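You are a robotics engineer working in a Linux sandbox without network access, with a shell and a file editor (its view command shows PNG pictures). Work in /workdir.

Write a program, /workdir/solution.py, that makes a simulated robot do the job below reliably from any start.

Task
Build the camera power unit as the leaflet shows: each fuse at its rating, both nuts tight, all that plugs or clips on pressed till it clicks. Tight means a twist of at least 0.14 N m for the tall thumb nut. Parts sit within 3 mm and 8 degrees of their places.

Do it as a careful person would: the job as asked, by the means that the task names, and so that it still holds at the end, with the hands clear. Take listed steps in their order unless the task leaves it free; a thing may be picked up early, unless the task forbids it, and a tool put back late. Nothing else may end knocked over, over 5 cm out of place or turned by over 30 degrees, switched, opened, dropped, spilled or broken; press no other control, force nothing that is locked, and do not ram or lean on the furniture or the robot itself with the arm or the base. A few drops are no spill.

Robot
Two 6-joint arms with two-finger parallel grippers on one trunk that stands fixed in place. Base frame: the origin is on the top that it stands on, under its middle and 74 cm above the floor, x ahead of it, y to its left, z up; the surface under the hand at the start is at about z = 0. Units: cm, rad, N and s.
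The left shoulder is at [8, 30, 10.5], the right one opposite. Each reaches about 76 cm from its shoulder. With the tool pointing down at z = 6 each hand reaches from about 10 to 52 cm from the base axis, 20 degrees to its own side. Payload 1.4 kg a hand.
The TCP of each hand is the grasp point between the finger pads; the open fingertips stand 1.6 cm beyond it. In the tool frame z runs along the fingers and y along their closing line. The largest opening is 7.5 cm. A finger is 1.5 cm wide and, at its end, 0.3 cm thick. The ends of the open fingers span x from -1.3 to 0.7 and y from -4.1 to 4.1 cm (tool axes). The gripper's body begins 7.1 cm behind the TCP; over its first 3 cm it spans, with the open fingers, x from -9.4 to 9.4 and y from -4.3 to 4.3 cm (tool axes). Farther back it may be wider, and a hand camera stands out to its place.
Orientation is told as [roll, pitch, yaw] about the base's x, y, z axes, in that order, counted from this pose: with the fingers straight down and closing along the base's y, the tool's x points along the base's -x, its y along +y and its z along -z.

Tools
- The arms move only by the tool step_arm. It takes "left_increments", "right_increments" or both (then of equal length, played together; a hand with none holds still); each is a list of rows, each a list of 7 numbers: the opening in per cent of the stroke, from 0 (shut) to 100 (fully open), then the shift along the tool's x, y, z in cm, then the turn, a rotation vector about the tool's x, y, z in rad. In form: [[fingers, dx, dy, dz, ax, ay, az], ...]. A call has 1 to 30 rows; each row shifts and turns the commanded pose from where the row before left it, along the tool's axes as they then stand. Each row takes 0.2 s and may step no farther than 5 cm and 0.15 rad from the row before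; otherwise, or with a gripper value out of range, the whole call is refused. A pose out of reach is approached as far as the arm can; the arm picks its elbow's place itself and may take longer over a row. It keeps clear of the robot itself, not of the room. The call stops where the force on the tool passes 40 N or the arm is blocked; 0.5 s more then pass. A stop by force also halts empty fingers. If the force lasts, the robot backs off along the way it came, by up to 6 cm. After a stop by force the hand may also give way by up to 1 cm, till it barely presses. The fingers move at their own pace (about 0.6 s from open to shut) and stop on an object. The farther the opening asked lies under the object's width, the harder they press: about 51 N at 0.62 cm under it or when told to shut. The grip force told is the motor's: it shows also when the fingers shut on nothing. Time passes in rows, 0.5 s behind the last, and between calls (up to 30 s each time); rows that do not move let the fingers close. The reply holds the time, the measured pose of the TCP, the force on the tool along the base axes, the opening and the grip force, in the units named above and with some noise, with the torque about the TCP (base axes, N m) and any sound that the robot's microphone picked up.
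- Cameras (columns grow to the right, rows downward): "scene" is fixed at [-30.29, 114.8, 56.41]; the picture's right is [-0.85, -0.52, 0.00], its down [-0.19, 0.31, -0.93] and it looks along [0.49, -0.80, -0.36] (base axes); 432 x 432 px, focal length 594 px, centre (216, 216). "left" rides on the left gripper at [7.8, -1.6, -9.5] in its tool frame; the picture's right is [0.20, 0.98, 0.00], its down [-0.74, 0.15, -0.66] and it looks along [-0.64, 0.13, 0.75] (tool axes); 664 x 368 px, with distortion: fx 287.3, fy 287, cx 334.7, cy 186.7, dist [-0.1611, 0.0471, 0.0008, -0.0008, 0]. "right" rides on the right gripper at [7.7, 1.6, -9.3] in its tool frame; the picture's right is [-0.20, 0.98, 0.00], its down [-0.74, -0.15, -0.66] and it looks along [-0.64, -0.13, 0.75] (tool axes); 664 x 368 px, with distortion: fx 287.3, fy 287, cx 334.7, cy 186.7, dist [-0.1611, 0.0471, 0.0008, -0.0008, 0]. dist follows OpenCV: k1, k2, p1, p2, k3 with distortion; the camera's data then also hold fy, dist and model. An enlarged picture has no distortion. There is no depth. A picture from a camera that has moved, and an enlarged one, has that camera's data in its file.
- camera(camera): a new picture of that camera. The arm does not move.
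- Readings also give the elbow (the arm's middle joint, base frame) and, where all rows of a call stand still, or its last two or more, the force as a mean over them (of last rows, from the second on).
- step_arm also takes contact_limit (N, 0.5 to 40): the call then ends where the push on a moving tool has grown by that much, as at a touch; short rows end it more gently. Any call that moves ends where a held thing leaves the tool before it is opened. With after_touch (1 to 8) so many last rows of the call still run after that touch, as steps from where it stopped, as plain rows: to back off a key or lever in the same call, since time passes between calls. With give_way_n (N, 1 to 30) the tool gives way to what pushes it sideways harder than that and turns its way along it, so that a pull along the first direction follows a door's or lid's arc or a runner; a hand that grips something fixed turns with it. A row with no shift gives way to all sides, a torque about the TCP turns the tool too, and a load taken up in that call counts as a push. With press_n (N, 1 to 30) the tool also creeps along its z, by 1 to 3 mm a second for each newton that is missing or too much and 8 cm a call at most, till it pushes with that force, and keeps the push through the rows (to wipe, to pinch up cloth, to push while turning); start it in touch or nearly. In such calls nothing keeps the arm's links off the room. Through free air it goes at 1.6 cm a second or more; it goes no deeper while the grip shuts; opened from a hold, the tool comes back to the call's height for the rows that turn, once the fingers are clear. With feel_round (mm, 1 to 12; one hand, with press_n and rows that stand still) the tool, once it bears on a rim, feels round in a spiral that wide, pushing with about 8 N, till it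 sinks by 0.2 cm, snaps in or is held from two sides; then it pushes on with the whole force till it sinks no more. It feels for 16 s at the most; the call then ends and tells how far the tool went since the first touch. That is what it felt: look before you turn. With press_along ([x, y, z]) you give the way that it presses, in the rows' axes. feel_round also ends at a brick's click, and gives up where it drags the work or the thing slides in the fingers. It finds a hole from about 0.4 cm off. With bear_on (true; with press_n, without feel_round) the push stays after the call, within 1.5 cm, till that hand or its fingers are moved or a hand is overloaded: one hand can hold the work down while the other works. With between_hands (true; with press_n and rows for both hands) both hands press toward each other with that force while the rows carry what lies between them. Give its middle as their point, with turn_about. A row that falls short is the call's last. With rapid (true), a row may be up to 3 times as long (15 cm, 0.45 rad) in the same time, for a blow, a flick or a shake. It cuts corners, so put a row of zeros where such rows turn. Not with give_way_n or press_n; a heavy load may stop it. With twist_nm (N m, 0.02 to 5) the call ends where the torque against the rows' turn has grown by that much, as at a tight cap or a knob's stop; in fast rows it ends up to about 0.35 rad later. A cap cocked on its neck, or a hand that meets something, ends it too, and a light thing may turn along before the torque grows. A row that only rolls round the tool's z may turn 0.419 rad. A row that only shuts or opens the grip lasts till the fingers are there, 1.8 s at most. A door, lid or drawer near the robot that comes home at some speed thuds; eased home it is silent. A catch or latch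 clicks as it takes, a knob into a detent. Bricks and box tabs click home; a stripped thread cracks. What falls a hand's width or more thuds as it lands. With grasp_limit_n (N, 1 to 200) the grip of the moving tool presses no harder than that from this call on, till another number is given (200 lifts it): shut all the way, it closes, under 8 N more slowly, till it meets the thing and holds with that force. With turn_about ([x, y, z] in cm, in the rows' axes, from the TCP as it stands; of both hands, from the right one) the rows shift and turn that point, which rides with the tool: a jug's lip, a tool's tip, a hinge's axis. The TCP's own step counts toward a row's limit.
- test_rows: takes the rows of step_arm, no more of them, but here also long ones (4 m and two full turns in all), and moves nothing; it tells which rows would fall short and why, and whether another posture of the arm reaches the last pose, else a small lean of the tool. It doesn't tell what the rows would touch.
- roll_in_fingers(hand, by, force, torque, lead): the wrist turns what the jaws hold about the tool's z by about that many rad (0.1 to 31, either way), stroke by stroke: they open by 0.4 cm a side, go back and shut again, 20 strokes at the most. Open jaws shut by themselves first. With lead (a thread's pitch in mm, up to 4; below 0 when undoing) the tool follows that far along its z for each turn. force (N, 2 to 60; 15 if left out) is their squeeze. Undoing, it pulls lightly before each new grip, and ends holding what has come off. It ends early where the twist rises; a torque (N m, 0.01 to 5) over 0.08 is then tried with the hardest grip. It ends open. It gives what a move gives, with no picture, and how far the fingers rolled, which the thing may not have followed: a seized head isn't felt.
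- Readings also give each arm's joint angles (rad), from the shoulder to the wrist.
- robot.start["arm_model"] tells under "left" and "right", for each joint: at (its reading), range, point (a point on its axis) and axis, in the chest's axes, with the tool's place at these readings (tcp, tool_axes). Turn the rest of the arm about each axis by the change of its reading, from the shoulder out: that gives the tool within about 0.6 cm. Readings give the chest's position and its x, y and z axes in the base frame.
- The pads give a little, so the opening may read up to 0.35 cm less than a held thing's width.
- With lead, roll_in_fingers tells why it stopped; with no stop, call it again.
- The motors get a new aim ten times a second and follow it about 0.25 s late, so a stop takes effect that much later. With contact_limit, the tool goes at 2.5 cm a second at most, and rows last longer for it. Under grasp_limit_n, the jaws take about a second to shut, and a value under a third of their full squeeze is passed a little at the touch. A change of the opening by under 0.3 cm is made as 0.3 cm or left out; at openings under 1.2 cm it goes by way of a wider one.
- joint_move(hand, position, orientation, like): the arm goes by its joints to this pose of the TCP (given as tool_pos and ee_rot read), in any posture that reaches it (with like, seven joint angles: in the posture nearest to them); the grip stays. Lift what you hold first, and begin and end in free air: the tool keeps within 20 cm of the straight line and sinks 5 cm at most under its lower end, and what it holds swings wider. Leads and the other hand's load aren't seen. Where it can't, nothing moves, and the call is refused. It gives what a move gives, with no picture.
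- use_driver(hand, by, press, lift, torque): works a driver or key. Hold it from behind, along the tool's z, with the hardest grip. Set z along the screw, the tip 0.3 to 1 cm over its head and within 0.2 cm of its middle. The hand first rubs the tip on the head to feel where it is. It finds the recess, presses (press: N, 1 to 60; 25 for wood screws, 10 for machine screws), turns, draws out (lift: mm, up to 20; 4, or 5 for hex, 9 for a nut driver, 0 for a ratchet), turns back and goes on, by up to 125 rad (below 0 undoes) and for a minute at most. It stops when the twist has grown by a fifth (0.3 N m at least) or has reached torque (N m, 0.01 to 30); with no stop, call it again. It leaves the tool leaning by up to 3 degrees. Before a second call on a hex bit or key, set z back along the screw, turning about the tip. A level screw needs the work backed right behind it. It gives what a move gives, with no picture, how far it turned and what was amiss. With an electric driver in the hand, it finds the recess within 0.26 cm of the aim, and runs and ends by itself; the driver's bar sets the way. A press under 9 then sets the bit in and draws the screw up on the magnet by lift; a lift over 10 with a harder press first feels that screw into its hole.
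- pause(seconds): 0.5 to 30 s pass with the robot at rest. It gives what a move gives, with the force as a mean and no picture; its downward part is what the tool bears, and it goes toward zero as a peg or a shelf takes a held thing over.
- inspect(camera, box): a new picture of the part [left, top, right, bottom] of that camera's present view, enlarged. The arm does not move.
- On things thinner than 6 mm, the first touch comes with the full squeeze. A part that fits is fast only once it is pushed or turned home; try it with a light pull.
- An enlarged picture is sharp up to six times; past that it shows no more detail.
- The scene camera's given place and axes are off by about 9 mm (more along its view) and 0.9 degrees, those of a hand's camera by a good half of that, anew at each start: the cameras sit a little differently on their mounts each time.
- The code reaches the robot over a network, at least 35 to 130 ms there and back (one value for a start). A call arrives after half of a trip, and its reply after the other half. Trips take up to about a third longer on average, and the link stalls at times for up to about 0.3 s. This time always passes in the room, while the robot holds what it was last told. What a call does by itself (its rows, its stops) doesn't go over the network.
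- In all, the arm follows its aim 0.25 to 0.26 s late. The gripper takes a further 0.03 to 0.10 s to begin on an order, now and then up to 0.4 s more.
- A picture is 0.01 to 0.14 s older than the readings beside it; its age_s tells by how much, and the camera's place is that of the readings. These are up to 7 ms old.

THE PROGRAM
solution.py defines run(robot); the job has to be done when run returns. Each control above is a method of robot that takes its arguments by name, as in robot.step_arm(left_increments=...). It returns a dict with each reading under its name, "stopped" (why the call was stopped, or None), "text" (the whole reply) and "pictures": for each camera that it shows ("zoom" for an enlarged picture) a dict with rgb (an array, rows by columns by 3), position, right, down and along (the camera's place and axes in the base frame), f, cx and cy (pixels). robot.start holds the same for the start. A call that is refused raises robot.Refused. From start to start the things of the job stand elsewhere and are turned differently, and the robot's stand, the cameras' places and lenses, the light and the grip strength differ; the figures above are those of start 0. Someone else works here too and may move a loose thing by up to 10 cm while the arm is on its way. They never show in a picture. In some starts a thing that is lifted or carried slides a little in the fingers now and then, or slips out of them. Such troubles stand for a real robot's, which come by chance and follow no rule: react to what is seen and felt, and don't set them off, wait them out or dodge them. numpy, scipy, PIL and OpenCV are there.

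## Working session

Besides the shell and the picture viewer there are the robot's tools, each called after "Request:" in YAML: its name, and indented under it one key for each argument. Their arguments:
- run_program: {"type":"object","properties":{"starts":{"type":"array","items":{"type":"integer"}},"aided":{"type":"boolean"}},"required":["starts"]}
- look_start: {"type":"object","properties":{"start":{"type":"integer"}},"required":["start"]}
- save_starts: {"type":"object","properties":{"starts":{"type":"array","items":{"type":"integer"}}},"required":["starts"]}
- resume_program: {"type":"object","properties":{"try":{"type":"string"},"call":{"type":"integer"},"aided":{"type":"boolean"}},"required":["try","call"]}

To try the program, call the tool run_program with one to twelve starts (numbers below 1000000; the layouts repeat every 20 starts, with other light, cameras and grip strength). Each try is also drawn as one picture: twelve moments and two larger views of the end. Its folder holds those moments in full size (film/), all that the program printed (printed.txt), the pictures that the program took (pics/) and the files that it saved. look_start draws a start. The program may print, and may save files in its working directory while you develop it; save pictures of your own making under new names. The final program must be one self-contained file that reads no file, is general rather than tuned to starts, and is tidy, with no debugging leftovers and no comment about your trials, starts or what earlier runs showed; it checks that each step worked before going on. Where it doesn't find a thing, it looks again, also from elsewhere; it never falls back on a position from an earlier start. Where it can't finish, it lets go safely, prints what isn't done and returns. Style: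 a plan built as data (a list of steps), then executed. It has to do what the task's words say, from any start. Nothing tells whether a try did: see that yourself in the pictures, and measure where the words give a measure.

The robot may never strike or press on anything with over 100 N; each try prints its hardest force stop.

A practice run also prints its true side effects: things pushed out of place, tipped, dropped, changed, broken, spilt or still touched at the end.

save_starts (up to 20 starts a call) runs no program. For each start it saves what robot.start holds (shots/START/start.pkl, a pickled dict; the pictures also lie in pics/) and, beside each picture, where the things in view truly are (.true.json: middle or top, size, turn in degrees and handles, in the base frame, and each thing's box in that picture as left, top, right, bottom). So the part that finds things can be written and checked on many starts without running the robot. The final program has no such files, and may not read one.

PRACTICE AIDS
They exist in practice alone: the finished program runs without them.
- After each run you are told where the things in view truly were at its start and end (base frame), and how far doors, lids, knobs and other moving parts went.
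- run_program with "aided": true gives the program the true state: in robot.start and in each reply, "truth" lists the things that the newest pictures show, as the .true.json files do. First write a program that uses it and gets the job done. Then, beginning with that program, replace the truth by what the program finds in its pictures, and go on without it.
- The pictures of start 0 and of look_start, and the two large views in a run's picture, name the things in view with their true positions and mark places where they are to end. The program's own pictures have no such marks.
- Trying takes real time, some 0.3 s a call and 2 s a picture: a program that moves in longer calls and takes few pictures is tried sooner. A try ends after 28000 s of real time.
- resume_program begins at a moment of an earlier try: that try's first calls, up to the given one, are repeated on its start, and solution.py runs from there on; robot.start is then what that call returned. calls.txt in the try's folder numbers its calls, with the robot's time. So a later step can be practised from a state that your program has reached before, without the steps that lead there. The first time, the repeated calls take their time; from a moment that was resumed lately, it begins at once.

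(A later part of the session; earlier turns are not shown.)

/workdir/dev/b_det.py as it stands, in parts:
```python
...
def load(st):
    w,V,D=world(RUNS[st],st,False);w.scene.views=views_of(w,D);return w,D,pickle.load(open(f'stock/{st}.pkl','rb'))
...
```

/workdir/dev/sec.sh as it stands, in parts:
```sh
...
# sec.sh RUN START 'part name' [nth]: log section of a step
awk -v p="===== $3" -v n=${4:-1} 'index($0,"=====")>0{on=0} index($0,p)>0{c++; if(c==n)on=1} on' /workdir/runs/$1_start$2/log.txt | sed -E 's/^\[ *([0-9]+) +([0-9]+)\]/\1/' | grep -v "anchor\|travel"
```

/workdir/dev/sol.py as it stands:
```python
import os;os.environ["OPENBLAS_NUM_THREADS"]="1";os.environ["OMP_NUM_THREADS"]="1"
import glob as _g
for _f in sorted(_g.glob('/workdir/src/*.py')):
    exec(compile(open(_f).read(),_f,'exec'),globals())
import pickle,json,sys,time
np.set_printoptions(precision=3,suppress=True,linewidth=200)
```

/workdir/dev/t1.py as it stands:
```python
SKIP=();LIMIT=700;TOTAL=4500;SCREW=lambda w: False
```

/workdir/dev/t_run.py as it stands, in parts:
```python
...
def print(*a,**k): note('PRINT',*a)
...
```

Request:
run_program:
  starts: [222,232,243,251,245,246,247,254]
  aided: true

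```text
start 222: the program ran to its end; ended at 648 s after 464 calls; force stops 0; side effects: none; picture: runs/028_start222/film.png
truly, at the start (base frame, cm): supply module middle [38.6, 27.8, 2.3], turned 178.0 degrees; standby block battery middle [40.5, -17.0, 3.5], turned -90.0 degrees; purple blade fuse middle [27.3, 25.9, 1.2], turned 18.0 degrees; red blade fuse middle [31.0, 35.0, 1.9], turned -90.0 degrees; grey blade fuse middle [31.8, 19.1, 1.2], turned 39.0 degrees; terminal block middle [17.2, 8.6, 0.6], turned -158.0 degrees; orange blade fuse middle [31.0, 30.5, 1.9], turned -90.0 degrees; fuse guard middle [24.7, -27.2, 1.6], turned -80.0 degrees; plug-in relay middle [30.5, -15.5, 3.0], turned -90.0 degrees; round buzzer middle [33.7, -27.4, 1.9], turned 34.0 degrees; tamper contact middle [37.9, -21.7, 1.5], turned 0.0 degrees; tall thumb nut middle [43.8, 9.5, 1.8], turned -62.0 degrees; tall thumb nut middle [38.0, 20.0, 2.9], turned -90.0 degrees; battery clip middle [45.8, -28.7, 2.1], turned 26.0 degrees; orange t-shirt middle [41.1, 51.9, 4.6], its own corners (two of the hem, then the upper outer ends) [[45.5, 61.8, 0.2], [43.5, 58.5, 0.1], [37.1, 61.5, 3.0], [38.6, 61.6, 0.4]], the middle of its top edge [38.9, 46.0, 7.8], 12% lying open; blue job board middle [34.0, 3.0, 1.1], turned -90.0 degrees
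truly, at the end (base frame, cm): supply module middle [38.6, 27.8, 2.3], turned 178.0 degrees; standby block battery middle [40.5, -17.0, 3.5], turned -90.0 degrees; purple blade fuse middle [27.3, 26.0, 1.2], turned 18.0 degrees; terminal block middle [14.6, 16.7, 0.6], turned 132.0 degrees; red blade fuse middle [31.0, 35.0, 1.9], turned -90.0 degrees; terminal block middle [19.5, 13.3, 1.0], turned -141.0 degrees; grey blade fuse middle [31.8, 19.1, 1.2], turned 39.0 degrees; terminal block middle [17.2, 8.6, 0.6], turned -158.0 degrees; orange blade fuse middle [29.5, 3.0, 3.6], turned -90.0 degrees; terminal block middle [25.7, 3.0, 3.4], turned -91.0 degrees; fuse guard middle [24.7, -27.2, 1.6], turned -80.0 degrees; plug-in relay middle [30.5, -15.5, 3.0], turned -90.0 degrees; round buzzer middle [33.7, -27.4, 1.9], turned 34.0 degrees; tall thumb nut middle [43.7, 9.4, 1.8], turned -108.0 degrees; tall thumb nut middle [38.0, 20.0, 2.9], turned -90.0 degrees; battery clip middle [45.8, -28.7, 2.1], turned 26.0 degrees
[ 349 1259] FAILED 5 A fuse limit
[ 643 2114] FAILED terminal block limit
[ 648 2120] DONE stock:fuse guard cpu 101 MB 498

start 232: the program ran to its end; ended at 522 s after 392 calls; force stops 0; side effects: none; picture: runs/028_start232/film.png
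truly, at the start (base frame, cm): supply module middle [43.6, 32.2, 2.2], turned -164.0 degrees; standby block battery middle [32.6, -16.8, 3.5], turned 174.0 degrees; purple blade fuse middle [20.2, 26.1, 2.1], turned -82.0 degrees; terminal block middle [23.4, 25.3, 1.5], turned 158.0 degrees; red blade fuse middle [23.0, 36.8, 1.2], turned -104.0 degrees; terminal block middle [10.5, 16.0, 0.6], turned 4.0 degrees; orange blade fuse middle [27.0, 32.7, 1.5], turned -7.0 degrees; fuse guard middle [21.1, -34.7, 1.5], turned 93.0 degrees; plug-in relay middle [21.2, -16.5, 2.0], turned -84.0 degrees; round buzzer middle [34.6, -32.4, 1.9], turned -170.0 degrees; tamper contact middle [27.9, -31.7, 1.5], turned -96.0 degrees; tall thumb nut middle [39.0, 20.0, 2.9], turned -90.0 degrees; tall thumb nut middle [33.0, 20.0, 2.9], turned -90.0 degrees; battery clip middle [38.8, -27.5, 2.1], turned 33.0 degrees; orange t-shirt middle [36.1, 51.9, 4.6], its own corners (two of the hem, then the upper outer ends) [[40.5, 61.8, 0.2], [38.5, 58.5, 0.1], [32.1, 61.5, 3.0], [33.6, 61.6, 0.4]], the middle of its top edge [33.9, 46.0, 7.8], 12% lying open; power unit leaflet middle [53.3, 3.0, 13.3], turned -90.0 degrees
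truly, at the end (base frame, cm): supply module middle [43.7, 32.2, 2.2], turned -164.0 degrees; standby block battery middle [32.6, -16.8, 3.5], turned 174.0 degrees; purple blade fuse middle [20.3, 26.1, 2.1], turned -82.0 degrees; terminal block middle [23.5, 25.3, 1.5], turned 157.0 degrees; red blade fuse middle [23.1, 36.8, 1.2], turned -104.0 degrees; terminal block middle [10.5, 16.0, 0.6], turned 4.0 degrees; orange blade fuse middle [30.6, 31.2, 1.2], turned -43.0 degrees; fuse guard middle [21.1, -34.8, 1.5], turned 92.0 degrees; plug-in relay middle [21.2, -16.5, 2.0], turned -84.0 degrees; round buzzer middle [34.6, -32.4, 1.9], turned -170.0 degrees; tamper contact middle [28.0, -31.7, 1.5], turned -96.0 degrees; tall thumb nut middle [39.0, 20.0, 2.9], turned -90.0 degrees; tall thumb nut middle [33.0, 20.0, 2.9], turned -90.0 degrees; orange t-shirt middle [36.1, 51.9, 4.6], its own corners (two of the hem, then the upper outer ends) [[40.5, 61.8, 0.2], [38.5, 58.5, 0.1], [32.1, 61.5, 3.0], [33.6, 61.6, 0.4]], the middle of its top edge [33.9, 46.0, 7.8], 12% lying open
[ 516 1777] FAILED 5 A fuse limit
[ 522 1784] DONE stock:2 A fuse cpu 77 MB 398

start 243: the program ran to its end; ended at 524 s after 374 calls; force stops 0; side effects: none; picture: runs/028_start243/film.png
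truly, at the start (base frame, cm): supply module middle [53.4, 26.7, 2.2], turned -172.0 degrees; standby block battery middle [45.5, -22.0, 3.5], turned -90.0 degrees; purple blade fuse middle [26.3, 19.0, 1.2], turned -45.0 degrees; terminal block middle [13.3, 13.9, 0.6], turned 120.0 degrees; red blade fuse middle [37.4, 36.8, 0.3], turned -177.0 degrees; terminal block middle [18.5, 12.8, 0.6], turned 155.0 degrees; grey blade fuse middle [36.0, 16.5, 1.9], turned -90.0 degrees; terminal block middle [38.4, 22.0, 1.5], turned 101.0 degrees; orange blade fuse middle [27.7, 25.0, 1.2], turned -24.0 degrees; terminal block middle [48.5, 3.9, 1.5], turned 154.0 degrees; fuse guard middle [42.4, -37.8, 1.6], turned -161.0 degrees; plug-in relay middle [35.5, -20.5, 3.0], turned -90.0 degrees; round buzzer middle [42.2, -32.0, 1.9], turned -112.0 degrees; tamper contact middle [29.7, -44.0, 0.6], turned -25.0 degrees; tall thumb nut middle [49.0, 15.0, 2.9], turned -90.0 degrees; tall thumb nut middle [41.6, 15.9, 1.8], turned 28.0 degrees
truly, at the end (base frame, cm): supply module middle [53.6, 26.7, 2.2], turned -172.0 degrees; standby block battery middle [45.5, -22.0, 3.5], turned -90.0 degrees; purple blade fuse middle [33.6, 7.9, 3.6], turned 89.0 degrees; terminal block middle [13.3, 13.9, 0.6], turned 120.0 degrees; red blade fuse middle [37.4, 36.8, 0.3], turned -177.0 degrees; terminal block middle [18.5, 12.8, 0.6], turned 155.0 degrees; terminal block middle [29.6, -2.2, 3.4], turned -90.0 degrees; orange blade fuse middle [27.7, 25.0, 1.2], turned -24.0 degrees; terminal block middle [48.6, 3.9, 1.5], turned 154.0 degrees; fuse guard middle [42.4, -37.8, 1.6], turned -161.0 degrees; plug-in relay middle [35.5, -20.5, 3.0], turned -90.0 degrees; round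 buzzer middle [42.2, -32.0, 1.9], turned -112.0 degrees; tamper contact middle [29.7, -44.0, 0.6], turned -25.0 degrees; tall thumb nut middle [49.0, 15.0, 2.9], turned -90.0 degrees; tall thumb nut middle [41.7, 15.7, 1.8], turned -18.0 degrees; battery clip middle [48.9, -29.6, 2.1], turned 104.0 degrees
[ 350 1234] FAILED 3 A fuse limit
[ 524 1809] DONE cpu 83 MB 439

start 251: the program ran to its end; ended at 588 s after 420 calls; force stops 0; side effects: none; picture: runs/028_start251/film.png
truly, at the start (base frame, cm): supply module middle [36.2, 24.2, 2.3], turned 71.0 degrees; standby block battery middle [40.5, -22.0, 3.5], turned -90.0 degrees; purple blade fuse middle [28.9, 27.5, 1.2], turned -7.0 degrees; terminal block middle [20.8, 23.2, 1.5], turned -114.0 degrees; red blade fuse middle [29.8, 34.7, 0.9], turned -150.0 degrees; terminal block middle [13.3, 8.2, 0.6], turned 59.0 degrees; grey blade fuse middle [31.9, 13.8, 1.2], turned -98.0 degrees; orange blade fuse middle [29.1, 29.8, 1.2], turned 175.0 degrees; terminal block middle [43.7, 8.6, 1.5], turned -174.0 degrees; fuse guard middle [23.3, -38.2, 1.6], turned 88.0 degrees; plug-in relay middle [26.9, -21.2, 2.0], turned -104.0 degrees; round buzzer middle [34.1, -41.2, 1.0], turned 15.0 degrees; tamper contact middle [35.5, -34.9, 1.5], turned -154.0 degrees; tall thumb nut middle [44.0, 15.0, 2.9], turned -90.0 degrees; tall thumb nut middle [38.0, 15.0, 2.9], turned -90.0 degrees; battery clip middle [47.2, -31.9, 1.9], turned 6.0 degrees
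truly, at the end (base frame, cm): supply module middle [36.2, 24.2, 2.3], turned 71.0 degrees; standby block battery middle [40.5, -22.0, 3.5], turned -90.0 degrees; purple blade fuse middle [28.9, 27.6, 1.2], turned -7.0 degrees; terminal block middle [25.7, 8.2, 3.4], turned -91.0 degrees; red blade fuse middle [29.9, 34.8, 0.7], turned -155.0 degrees; terminal block middle [13.3, 8.2, 0.6], turned 59.0 degrees; grey blade fuse middle [29.5, 1.4, 3.6], turned 90.0 degrees; orange blade fuse middle [29.1, 29.8, 1.2], turned 175.0 degrees; terminal block middle [43.8, 8.6, 1.5], turned -174.0 degrees; fuse guard middle [23.3, -38.3, 1.6], turned 88.0 degrees; plug-in relay middle [26.9, -21.2, 2.0], turned -104.0 degrees; round buzzer middle [34.1, -41.2, 1.0], turned 15.0 degrees; tamper contact middle [35.5, -34.9, 1.5], turned -154.0 degrees; tall thumb nut middle [44.0, 15.0, 2.9], turned -90.0 degrees; tall thumb nut middle [38.1, 15.1, 2.9], turned -90.0 degrees; battery clip middle [47.3, -31.9, 1.9], turned 8.0 degrees
[ 588 1973] DONE cpu 84 MB 436

start 245: the program ran to its end; ended at 474 s after 372 calls; force stops 0; side effects: unit fuse purple is still touched; picture: runs/028_start245/film.png
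truly, at the start (base frame, cm): supply module middle [44.5, 28.6, 2.3], turned -176.0 degrees; standby block battery middle [40.5, -22.0, 3.5], turned -90.0 degrees; purple blade fuse middle [28.5, 20.2, 1.2], turned -109.0 degrees; red blade fuse middle [28.1, 29.0, 1.2], turned 179.0 degrees; grey blade fuse middle [34.5, 17.1, 1.2], turned -41.0 degrees; terminal block middle [12.9, 11.9, 0.6], turned 69.0 degrees; orange blade fuse middle [29.3, 25.9, 1.2], turned 93.0 degrees; fuse guard middle [22.2, -32.7, 1.6], turned -115.0 degrees; plug-in relay middle [44.9, -10.3, 2.0], turned -174.0 degrees; round buzzer middle [30.2, -23.8, 1.9], turned 173.0 degrees; tamper contact middle [38.3, -37.5, 1.5], turned -84.0 degrees; tall thumb nut middle [42.8, 8.3, 1.8], turned -150.0 degrees; tall thumb nut middle [40.0, 17.6, 1.8], turned 140.0 degrees; battery clip middle [47.8, -36.9, 1.7], turned 60.0 degrees; orange t-shirt middle [41.1, 46.9, 4.6], its own corners (two of the hem, then the upper outer ends) [[45.5, 56.8, 0.2], [43.5, 53.5, 0.1], [37.1, 56.5, 3.0], [38.6, 56.6, 0.4]], the middle of its top edge [38.9, 41.0, 7.8], 12% lying open; blue job board middle [34.0, -2.0, 1.1], turned -90.0 degrees
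truly, at the end (base frame, cm): supply module middle [44.5, 28.6, 2.3], turned -176.0 degrees; standby block battery middle [40.5, -22.0, 3.5], turned -90.0 degrees; purple blade fuse middle [31.3, 42.1, 32.1], turned -62.0 degrees; terminal block middle [23.7, 14.2, 1.5], turned 32.0 degrees; red blade fuse middle [28.1, 29.0, 1.2], turned 179.0 degrees; terminal block middle [22.5, 21.7, 1.5], turned -120.0 degrees; grey blade fuse middle [34.5, 17.1, 1.2], turned -41.0 degrees; terminal block middle [12.9, 11.9, 0.6], turned 69.0 degrees; orange blade fuse middle [29.3, 25.8, 1.2], turned 93.0 degrees; terminal block middle [42.4, -1.5, 1.5], turned 159.0 degrees; fuse guard middle [22.2, -32.7, 1.6], turned -115.0 degrees; plug-in relay middle [44.9, -10.3, 2.0], turned -174.0 degrees; round buzzer middle [30.2, -23.8, 1.9], turned 173.0 degrees; tamper contact middle [38.3, -37.5, 1.5], turned -84.0 degrees; tall thumb nut middle [42.8, 8.3, 1.8], turned -150.0 degrees; tall thumb nut middle [40.0, 17.6, 1.8], turned 140.0 degrees
[ 460 1689] FAILED 3 A fuse limit
[ 474 1719] DONE cpu 65 MB 410

start 246: the program ran to its end; ended at 602 s after 387 calls; force stops 0; side effects: unit fuse red is still touched; picture: runs/028_start246/film.png
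truly, at the start (base frame, cm): supply module middle [53.6, 28.2, 2.1], turned 92.0 degrees; standby block battery middle [45.5, -22.0, 3.5], turned -90.0 degrees; purple blade fuse middle [27.6, 22.9, 1.2], turned -68.0 degrees; terminal block middle [31.0, 34.0, 1.5], turned -29.0 degrees; red blade fuse middle [35.4, 33.7, 1.2], turned -15.0 degrees; terminal block middle [23.3, 18.0, 0.8], turned 124.0 degrees; grey blade fuse middle [40.5, 18.6, 1.2], turned -45.0 degrees; terminal block middle [18.8, 6.9, 0.6], turned -60.0 degrees; orange blade fuse middle [37.2, 27.6, 1.2], turned -167.0 degrees; terminal block middle [30.0, 16.5, 2.2], turned -90.0 degrees; fuse guard middle [29.4, -41.2, 1.3], turned -58.0 degrees; plug-in relay middle [49.0, -17.0, 2.0], turned 164.0 degrees; round buzzer middle [33.3, -30.1, 1.9], turned 149.0 degrees; tamper contact middle [39.2, -35.0, 1.5], turned 54.0 degrees; tall thumb nut middle [50.3, 14.3, 1.8], turned 3.0 degrees; tall thumb nut middle [45.1, 15.9, 1.8], turned 7.0 degrees
truly, at the end (base frame, cm): supply module middle [53.7, 28.2, 2.0], turned 92.0 degrees; standby block battery middle [45.5, -22.0, 3.5], turned -90.0 degrees; purple blade fuse middle [27.6, 22.9, 1.2], turned -68.0 degrees; terminal block middle [31.0, 34.0, 1.5], turned -29.0 degrees; red blade fuse middle [31.5, -41.9, 33.0], turned -115.0 degrees; terminal block middle [23.3, 18.0, 0.8], turned 124.0 degrees; terminal block middle [18.8, 6.9, 0.6], turned -60.0 degrees; orange blade fuse middle [37.2, 27.6, 1.2], turned -167.0 degrees; terminal block middle [30.0, 16.5, 2.2], turned -90.0 degrees; fuse guard middle [29.4, -41.2, 1.3], turned -58.0 degrees; round buzzer middle [33.3, -30.1, 1.9], turned 149.0 degrees; tamper contact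 middle [39.2, -35.0, 1.5], turned 54.0 degrees; battery clip middle [47.5, -29.8, 2.1], turned -95.0 degrees; orange t-shirt middle [46.1, 46.9, 4.6], its own corners (two of the hem, then the upper outer ends) [[50.5, 56.8, 0.2], [48.5, 53.5, 0.1], [42.1, 56.5, 3.0], [43.6, 56.6, 0.4]], the middle of its top edge [43.9, 41.0, 7.8], 12% lying open
[ 596 1779] FAILED 10 A fuse limit
[ 602 1793] DONE cpu 98 MB 570

start 247: the program ran to its end; ended at 853 s after 578 calls; force stops 0; side effects: unit fuse purple is still touched; picture: runs/028_start247/film.png
truly, at the start (base frame, cm): supply module middle [50.1, 31.2, 2.3], turned 12.0 degrees; standby block battery middle [48.0, -18.8, 3.5], turned -17.0 degrees; purple blade fuse middle [33.1, 25.2, 1.2], turned 120.0 degrees; terminal block middle [32.9, 32.8, 1.5], turned 163.0 degrees; red blade fuse middle [38.3, 35.8, 1.2], turned -58.0 degrees; grey blade fuse middle [33.0, 21.6, 1.2], turned 22.0 degrees; terminal block middle [16.2, 27.2, 0.6], turned -49.0 degrees; orange blade fuse middle [36.0, 30.5, 1.9], turned -90.0 degrees; terminal block middle [50.1, 15.0, 1.5], turned 41.0 degrees; fuse guard middle [27.7, -32.4, 1.6], turned 86.0 degrees; plug-in relay middle [31.6, -16.2, 2.0], turned 102.0 degrees; round buzzer middle [32.2, -35.4, 1.0], turned -4.0 degrees; tamper contact middle [42.8, -29.9, 1.5], turned 9.0 degrees; tall thumb nut middle [49.0, 20.0, 2.9], turned -90.0 degrees; tall thumb nut middle [41.5, 22.4, 1.8], turned 57.0 degrees; battery clip middle [49.3, -33.2, 2.1], turned -142.0 degrees
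truly, at the end (base frame, cm): supply module middle [50.1, 31.2, 2.3], turned 12.0 degrees; standby block battery middle [48.0, -18.8, 3.5], turned -17.0 degrees; purple blade fuse middle [17.0, -2.4, 2.8], turned 39.0 degrees; terminal block middle [33.0, 32.8, 1.5], turned 163.0 degrees; red blade fuse middle [38.3, 35.8, 1.2], turned -58.0 degrees; terminal block middle [20.4, 14.9, 0.6], turned 160.0 degrees; grey blade fuse middle [33.0, 21.6, 1.2], turned 22.0 degrees; terminal block middle [16.2, 27.2, 0.6], turned -49.0 degrees; orange blade fuse middle [36.0, 30.5, 1.9], turned -90.0 degrees; terminal block middle [50.2, 15.0, 1.5], turned 41.0 degrees; fuse guard middle [27.7, -32.4, 1.6], turned 86.0 degrees; plug-in relay middle [31.6, -16.2, 2.0], turned 102.0 degrees; round buzzer middle [32.2, -35.4, 1.0], turned -4.0 degrees; tall thumb nut middle [49.0, 20.0, 2.9], turned -90.0 degrees; tall thumb nut middle [42.0, 22.1, 1.8], turned -12.0 degrees; power unit chassis middle [36.5, 3.0, 2.1], turned -90.0 degrees
[ 777 2195] FAILED 3 A fuse limit
[ 853 2410] DONE cpu 136 MB 500

start 254: the program ran to its end; ended at 541 s after 386 calls; force stops 1, the hardest at 46 N; side effects: none; picture: runs/028_start254/film.png
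truly, at the start (base frame, cm): supply module middle [41.5, 30.0, 2.3], turned -90.0 degrees; standby block battery middle [40.5, -17.0, 3.5], turned -90.0 degrees; purple blade fuse middle [28.0, 28.0, 1.2], turned -143.0 degrees; terminal block middle [16.3, 8.3, 0.6], turned -143.0 degrees; red blade fuse middle [31.0, 35.0, 1.9], turned -90.0 degrees; terminal block middle [5.5, 14.7, 0.6], turned 174.0 degrees; grey blade fuse middle [28.1, 24.0, 1.2], turned 136.0 degrees; orange blade fuse middle [31.0, 30.5, 1.9], turned -90.0 degrees; terminal block middle [44.7, 12.5, 1.5], turned -2.0 degrees; fuse guard middle [25.5, -20.9, 1.6], turned 100.0 degrees; round buzzer middle [39.3, -32.3, 1.9], turned 26.0 degrees; tamper contact middle [35.7, -25.7, 1.5], turned -81.0 degrees; tall thumb nut middle [42.8, 18.1, 1.8], turned 171.0 degrees; tall thumb nut middle [38.0, 20.0, 2.9], turned -90.0 degrees; battery clip middle [46.5, -32.7, 1.7], turned 73.0 degrees; orange t-shirt middle [41.1, 51.9, 4.6], its own corners (two of the hem, then the upper outer ends) [[45.5, 61.8, 0.2], [43.5, 58.5, 0.1], [37.1, 61.5, 3.0], [38.6, 61.6, 0.4]], the middle of its top edge [38.9, 46.0, 7.8], 12% lying open
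truly, at the end (base frame, cm): supply module middle [41.5, 30.0, 2.3], turned -90.0 degrees; standby block battery middle [40.5, -17.0, 3.5], turned -90.0 degrees; purple blade fuse middle [28.0, 28.0, 1.2], turned -143.0 degrees; terminal block middle [16.3, 8.3, 0.6], turned -143.0 degrees; terminal block middle [5.5, 14.7, 0.6], turned 174.0 degrees; grey blade fuse middle [28.1, 24.0, 1.2], turned 136.0 degrees; orange blade fuse middle [31.0, 30.5, 1.9], turned -90.0 degrees; terminal block middle [25.7, 9.8, 3.4], turned -90.0 degrees; fuse guard middle [25.5, -20.9, 1.6], turned 100.0 degrees; round buzzer middle [39.3, -32.3, 1.9], turned 26.0 degrees; tamper contact middle [35.7, -25.7, 1.5], turned -81.0 degrees; tall thumb nut middle [42.7, 17.6, 1.8], turned -120.0 degrees; tall thumb nut middle [38.0, 20.0, 2.9], turned -90.0 degrees; battery clip middle [46.5, -32.7, 1.7], turned 73.0 degrees; orange t-shirt middle [41.1, 51.9, 4.6], its own corners (two of the hem, then the upper outer ends) [[45.5, 61.8, 0.2], [43.5, 58.5, 0.1], [37.1, 61.5, 3.0], [38.6, 61.6, 0.4]], the middle of its top edge [38.9, 46.0, 7.8], 12% lying open
[ 541 1900] DONE cpu 77 MB 437
```

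```bash
cd /workdir; for s in 222 232 243 251 245 246 247 254; do echo == $s; grep -E "PRINT|OK |FAILED|DONE|STOCK|vacated" runs/028_start$s/log.txt | sed -E 's/^\[ *([0-9]+) +([0-9]+)\]/\1/; s/PRINT //; s/terminal block/T/; s/ A fuse/A/' | cut -c1-70 | awk '{printf "%s; ", $0} END {print ""}' | cut -c1-900; done
```

```text
== 222
104 vacated supply module [ 7.05 24.77 2.29]; 157 STOCK wrong fuse guard [ -7.04 -31.01 1.16]; 349 FAILED 5A limit; 403 T: the grip missed it; 643 FAILED T limit; 648 DONE stock:fuse guard cpu 101 MB 498; 
== 232
149 STOCK wrong 2A [17.83 33.04 0.35]; 173 5A: the grip missed it; 184 5A: it does not lie where it was seen; 204 5A: the grip missed it; 482 5A: it does not go in; 516 FAILED 5A limit; 522 DONE stock:2A cpu 77 MB 398; 
== 243
350 FAILED 3A limit; 519 OK T 0 569; 524 DONE cpu 83 MB 439; 
== 251
137 vacated supply module [ 4.72 26.13 2.25]; 347 OK 2A 0 790; 581 OK T 0 786; 588 DONE cpu 84 MB 436; 
== 245
452 3A: it does not go in; 460 FAILED 3A limit; 474 DONE cpu 65 MB 410; 
== 246
596 10A: it does not go in; 596 FAILED 10A limit; 602 DONE cpu 98 MB 570; 
== 247
151 3A: the grip missed it; 311 3A: it does not go in; 384 vacated relay [ -5.03 -19.17 1.99]; 747 3A: the 3 A fuse was not found; 777 FAILED 3A limit; 853 DONE cpu 136 MB 500; 
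== 254
326 OK 10A 0 768; 536 OK T 0 721; 541 DONE cpu 77 MB 437; 
```

```bash
cd /workdir/dev; cat > x_ins.py <<'EOF'
from sol import *
def f(v): return ' '.join(f'{int(round(100*x)):3d}' for x in v)
for st in sys.argv[2:]:
    try: R=pickle.load(open(f'/workdir/runs/028_start{st}/rec.pkl','rb'))
    except: continue
    R=[d for d in R if ('fuse' in d['kind'])==(sys.argv[1]=='f')]
    if R: print(st,R[0]['kind'],'toolz',R[0]['tool'][:3,2].round(2),'sight',R[0]['sight'].round(2),'str',round(R[0]['strength']))
    for d in R: print(f" v{d['var']} c",f(d['c'][:2]),'|up',f(d['up'][:2]-d['c'][:2]),'|L',f(d['land']),'|S',f(d['stir']),'|w',f(d['wx'][0][:1]-d['wx'][1][:1]),'|T',f(d['tend']/10))
EOF
python3 x_ins.py f 222 232 243 251 245 246 247 254
```

```text
222 5 A fuse toolz [ 0.   -0.1  -0.99] sight [-0.12  0.61  0.78] str 56
 v1 c   0   0 |up   3   4 |L   0   9  57 |S   1  10  47 |w -26 |T   0   0   5
 v2 c  -7  29 |up  14 -58 |L  13 -22  54 |S  12 -21  54 |w -26 |T  -1   3   6
 v3 c -14  -6 |up  33  20 |L   1  18  58 |S   1  19  48 |w -26 |T   0  -1   6
 v0 c -27  13 |up  54 -23 |L  24  -8  57 |S  24  -7  55 |w -32 |T  -3   1   7
 v1 c  18   9 |up -38 -14 |L -23   0  56 |S  -1   2  47 |w -25 |T   0   1   6
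 v2 c   0   0 |up   0  -6 |L   0   4  58 |S   0   5  43 |w -25 |T   0   0   5
 v3 c  16 -25 |up -25  51 |L -21  36  55 |S -21  61  55 |w -32 |T   2  -5   7
 v0 c   7 -13 |up -23  31 |L   0  17  53 |S   0  17  47 |w -26 |T   0  -1   6
 v1 c -19 -24 |up  32  45 |L  20  36  55 |S  14  44  54 |w -33 |T  -2  -4   7
 v2 c -20  -3 |up  43   4 |L  20   4  54 |S  21   4  54 |w -34 |T  -3   0   7
232 5 A fuse toolz [ 0.8  -0.02 -0.6 ] sight [-0.99 -0.08  0.11] str 27
 v2 c   0   0 |up  -7  -6 |L   2  -8  65 |S  13  -7  57 |w  26 |T   0   0   7
 v3 c  29   7 |up  -3   5 |L  25   8  74 |S  31   1  57 |w  26 |T   1   0   6
 v0 c   5  14 |up  -1   1 |L   0  17  66 |S  11   5  64 |w  94 |T  -7   4   3
 v1 c  22  20 |up  -7 -15 |L  19   9  76 |S  14  10  71 |w  44 |T  -2   4   7
 v2 c -18  -8 |up  -1   3 |L -13 -17  65 |S -113  63 -55 |w  45 |T -10   1  -6
 v3 c   0   0 |up   1   6 |L  13   1  75 |S  17  -3  57 |w  28 |T   0   0   6
 v0 c -30   4 |up   0   3 |L -23   0  66 |S -84  53 -41 |w  69 |T -13   2  -6
 v1 c -15  -2 |up  -6   3 |L -20 -15  66 |S -107  52 -44 |w  38 |T  -9   1  -6
 v2 c -26 -14 |up -15 -13 |L -51  19   3 |S -49 -23   3 |w  87 |T -12   2  -6
 v3 c  19   6 |up  -2  -2 |L  17   6  75 |S  15   3  69 |w  24 |T   1   0   7
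243 3 A fuse toolz [ 0.8  -0.03 -0.6 ] sight [-0.99 -0.07  0.14] str 18
 v2 c   0   0 |up  -4   5 |L  -6   1  72 |S  -3  -3  55 |w -24 |T   1   0   5
 v3 c -30   5 |up  64  -9 |L 101 -55 -53 |S  62 -19 -55 |w -39 |T  -7   2  -6
 v0 c  15  -3 |up -31   5 |L -14   3  78 |S -18   4  65 |w -26 |T   1  -1   6
 v1 c  -7 -29 |up   9  56 |L   5  32  67 |S  90 -47 -53 |w -26 |T  -8   1  -6
 v2 c  13  15 |up -21 -34 |L -19  -9  77 |S -20  -8  60 |w -26 |T   2   1   5
 v3 c   0   0 |up  -7   8 |L   5   0  67 |S -12  -3  68 |w -43 |T   1   0   7
 v0 c  21 -22 |up -44  44 |L -29  27  65 |S -24  14  64 |w -78 |T   0   1   6
 v1 c  -4 -14 |up   5  27 |L   5  14  65 |S   2   7  61 |w -26 |T  -1  -1   6
 v2 c  29  -7 |up -55  12 |L -18   8  62 |S  -9   5  53 |w -27 |T   0  -1   5
 v3 c  17 -10 |up -37  18 |L -12  12  66 |S -10  10  58 |w -26 |T   0  -1   6
251 2 A fuse toolz [ 0.01  0.35 -0.94] sight [-0.16 -0.78  0.61] str 29
 v3 c   0   0 |up  -1   0 |L  -2  -4  58 |S  -1  -4  53 |w -28 |T   0   0   5
 v0 c  29   7 |up -63 -10 |L -36  -2  67 |S -36  -1  67 |w -30 |T   5  -5   1
 v1 c  11 -10 |up -22  21 |L -10  19  59 |S  -6  14  59 |w -27 |T   1  -2   6
 v2 c   7 -29 |up -12  57 |L  -4  39  60 |S  -4  38  59 |w -29 |T   1  -5   6
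 v3 c -13  15 |up  26 -27 |L  -2 -13  57 |S  -2 -13  53 |w -30 |T   0   0   6
 v0 c   0   0 |up  -6   3 |L  -6   5  57 |S  -6   5  57 |w -28 |T   0  -2   6
 v1 c -18 -24 |up  27  44 |L   9  22  59 |S   7  21  57 |w -27 |T  -1  -3   6
 v2 c  -6  14 |up  -2 -32 |L  -3 -10  56 |S  -1  -9  47 |w -28 |T   0   0   5
245 3 A fuse toolz [ 0.75 -0.04 -0.66] sight [-0.24  0.15  0.96] str 24
 v0 c   0   0 |up  -6   7 |L  -4  -3  81 |S  -3  -3  73 |w  48 |T  -2   0   8
 v1 c   6 -29 |up -12   2 |L  -3 -36  84 |S  20  46  30 |w  81 |T   1  -1   3
 v2 c -12   9 |up -16   4 |L -28   7  68 |S -24  42  54 |w  36 |T  -5   2   4
 v3 c  -8 -29 |up   1   6 |L  -8 -33  51 |S   0 -35  48 |w  35 |T  -5  -6   3
 v0 c -20   4 |up  -7  -6 |L -26 -15  67 |S   1  42  61 |w  44 |T  -7   2   5
 v1 c   0   0 |up  -3  -6 |L  -1   1  68 |S   2  42  60 |w  47 |T  -9   2   4
 v2 c  29   7 |up -13   0 |L  12   6  81 |S  11  38  47 |w  34 |T -10   2   4
 v3 c  15   1 |up  -1  13 |L  16  15  56 |S  13  33  51 |w  35 |T -10   2   4
 v0 c  11 -28 |up  -9  -3 |L  -2 -22  54 |S   0 -51  22 |w  32 |T -11  -5   5
 v1 c -11 -16 |up -12  -2 |L -17 -30  77 |S  -4  33  57 |w  50 |T -14   2   5
246 10 A fuse toolz [ 0.62  0.   -0.78] sight [-0.95  0.1   0.3 ] str 22
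 v2 c   0   0 |up  -5  -4 |L  14  11  57 |S  11   9  55 |w  27 |T   0   1   6
 v3 c -29   8 |up   3   5 |L -31   7  62 |S   2  12  59 |w  30 |T   0   1   6
 v0 c  13  -8 |up  -1   6 |L  14  -7  59 |S  15  -6  55 |w  28 |T   0  -1   6
 v1 c  10  28 |up  15 -13 |L  17  29  61 |S  22  50  61 |w  34 |T   0   5   6
 v2 c  19   5 |up  14  13 |L  17   9  62 |S  19   9  53 |w  32 |T   0   1   6
 v3 c   0   0 |up -11   0 |L   9   5  70 |S   6   5  66 |w  31 |T   0   0   7
 v0 c -27 -13 |up   0   5 |L -10  -5  63 |S  -2  -4  62 |w  28 |T  -1  -1   6
 v1 c   0 -15 |up   3  -3 |L   1 -26  60 |S   9 -15  58 |w  28 |T  -1  -2   6
 v2 c -29  -9 |up  27  -2 |L -13 -22  62 |S -17 -21  59 |w 112 |T  -9  -4   4
 v3 c -20   0 |up  -3  11 |L  -4  12  58 |S   7  11  56 |w  28 |T  -1   1   6
247 3 A fuse toolz [ 0.69 -0.04 -0.72] sight [-0.09 -0.05  0.99] str 17
 v2 c   0   0 |up -34 -10 |L -25 -13  66 |S -14 -10  54 |w -33 |T   1   0   5
 v3 c  -1 -30 |up  -9  63 |L -26  17  58 |S -18   2  56 |w -40 |T   1  -1   6
 v0 c  14   6 |up -63 -16 |L -11  -8  47 |S -29  -8  47 |w -31 |T   2   0   6
254 10 A fuse toolz [ 0.02 -0.12 -0.99] sight [-0.15  0.65  0.74] str 48
 v3 c   0   0 |up  -5   2 |L  -1  -1  51 |S  -1   1  49 |w -22 |T   0   1   6
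 v0 c  25 -16 |up -57  34 |L -31  13  60 |S -31  13  60 |w -22 |T   3   0   7
 v1 c   9  12 |up -16 -29 |L -10 -14  55 |S  -8 -16  55 |w -31 |T   0   2   6
 v2 c  -6  29 |up   1 -59 |L   5 -29  56 |S   5 -28  55 |w -34 |T  -1   3   6
 v3 c  11 -17 |up -25  33 |L  -2  17  59 |S  -2  16  49 |w -22 |T   0  -1   5
 v0 c   0   0 |up  -5   0 |L   4  -5  54 |S   4  -6  54 |w -21 |T  -1   1   6
 v1 c  28 -11 |up -61  17 |L -34  18  59 |S -34  18  59 |w -26 |T   3  -1   7
 v2 c  10 -11 |up -19  18 |L  -2   3  58 |S  -3   6  45 |w -22 |T   0   0   5
```

```bash
cd /workdir; ls; wc -l src/*.py dev/t_*.py dev/t1.py
```

```text
dev
pics
runs
shots
solution.py
src
src_bak8
src_bak9
start0
v
   129 src/a_geom.py
   172 src/b_solid.py
    92 src/c_bench.py
    89 src/c_parts.py
   201 src/d_vision.py
   161 src/d_vision2.py
    30 src/d_vision3.py
   116 src/e_arm.py
   341 src/f_move.py
   240 src/g_scene.py
   294 src/h_grasp.py
   202 src/i_look.py
   424 src/j_hands.py
    31 src/k_job.py
    64 dev/t_aid.py
    88 dev/t_collect.py
    18 dev/t_find.py
    13 dev/t_fric.py
    11 dev/t_fric2.py
    56 dev/t_full.py
    37 dev/t_glide.py
    39 dev/t_ins.py
    29 dev/t_plan.py
    30 dev/t_play.py
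    28 dev/t_rec.py
    19 dev/t_run.py
    20 dev/t_self.py
     1 dev/t1.py
  2975 total
```

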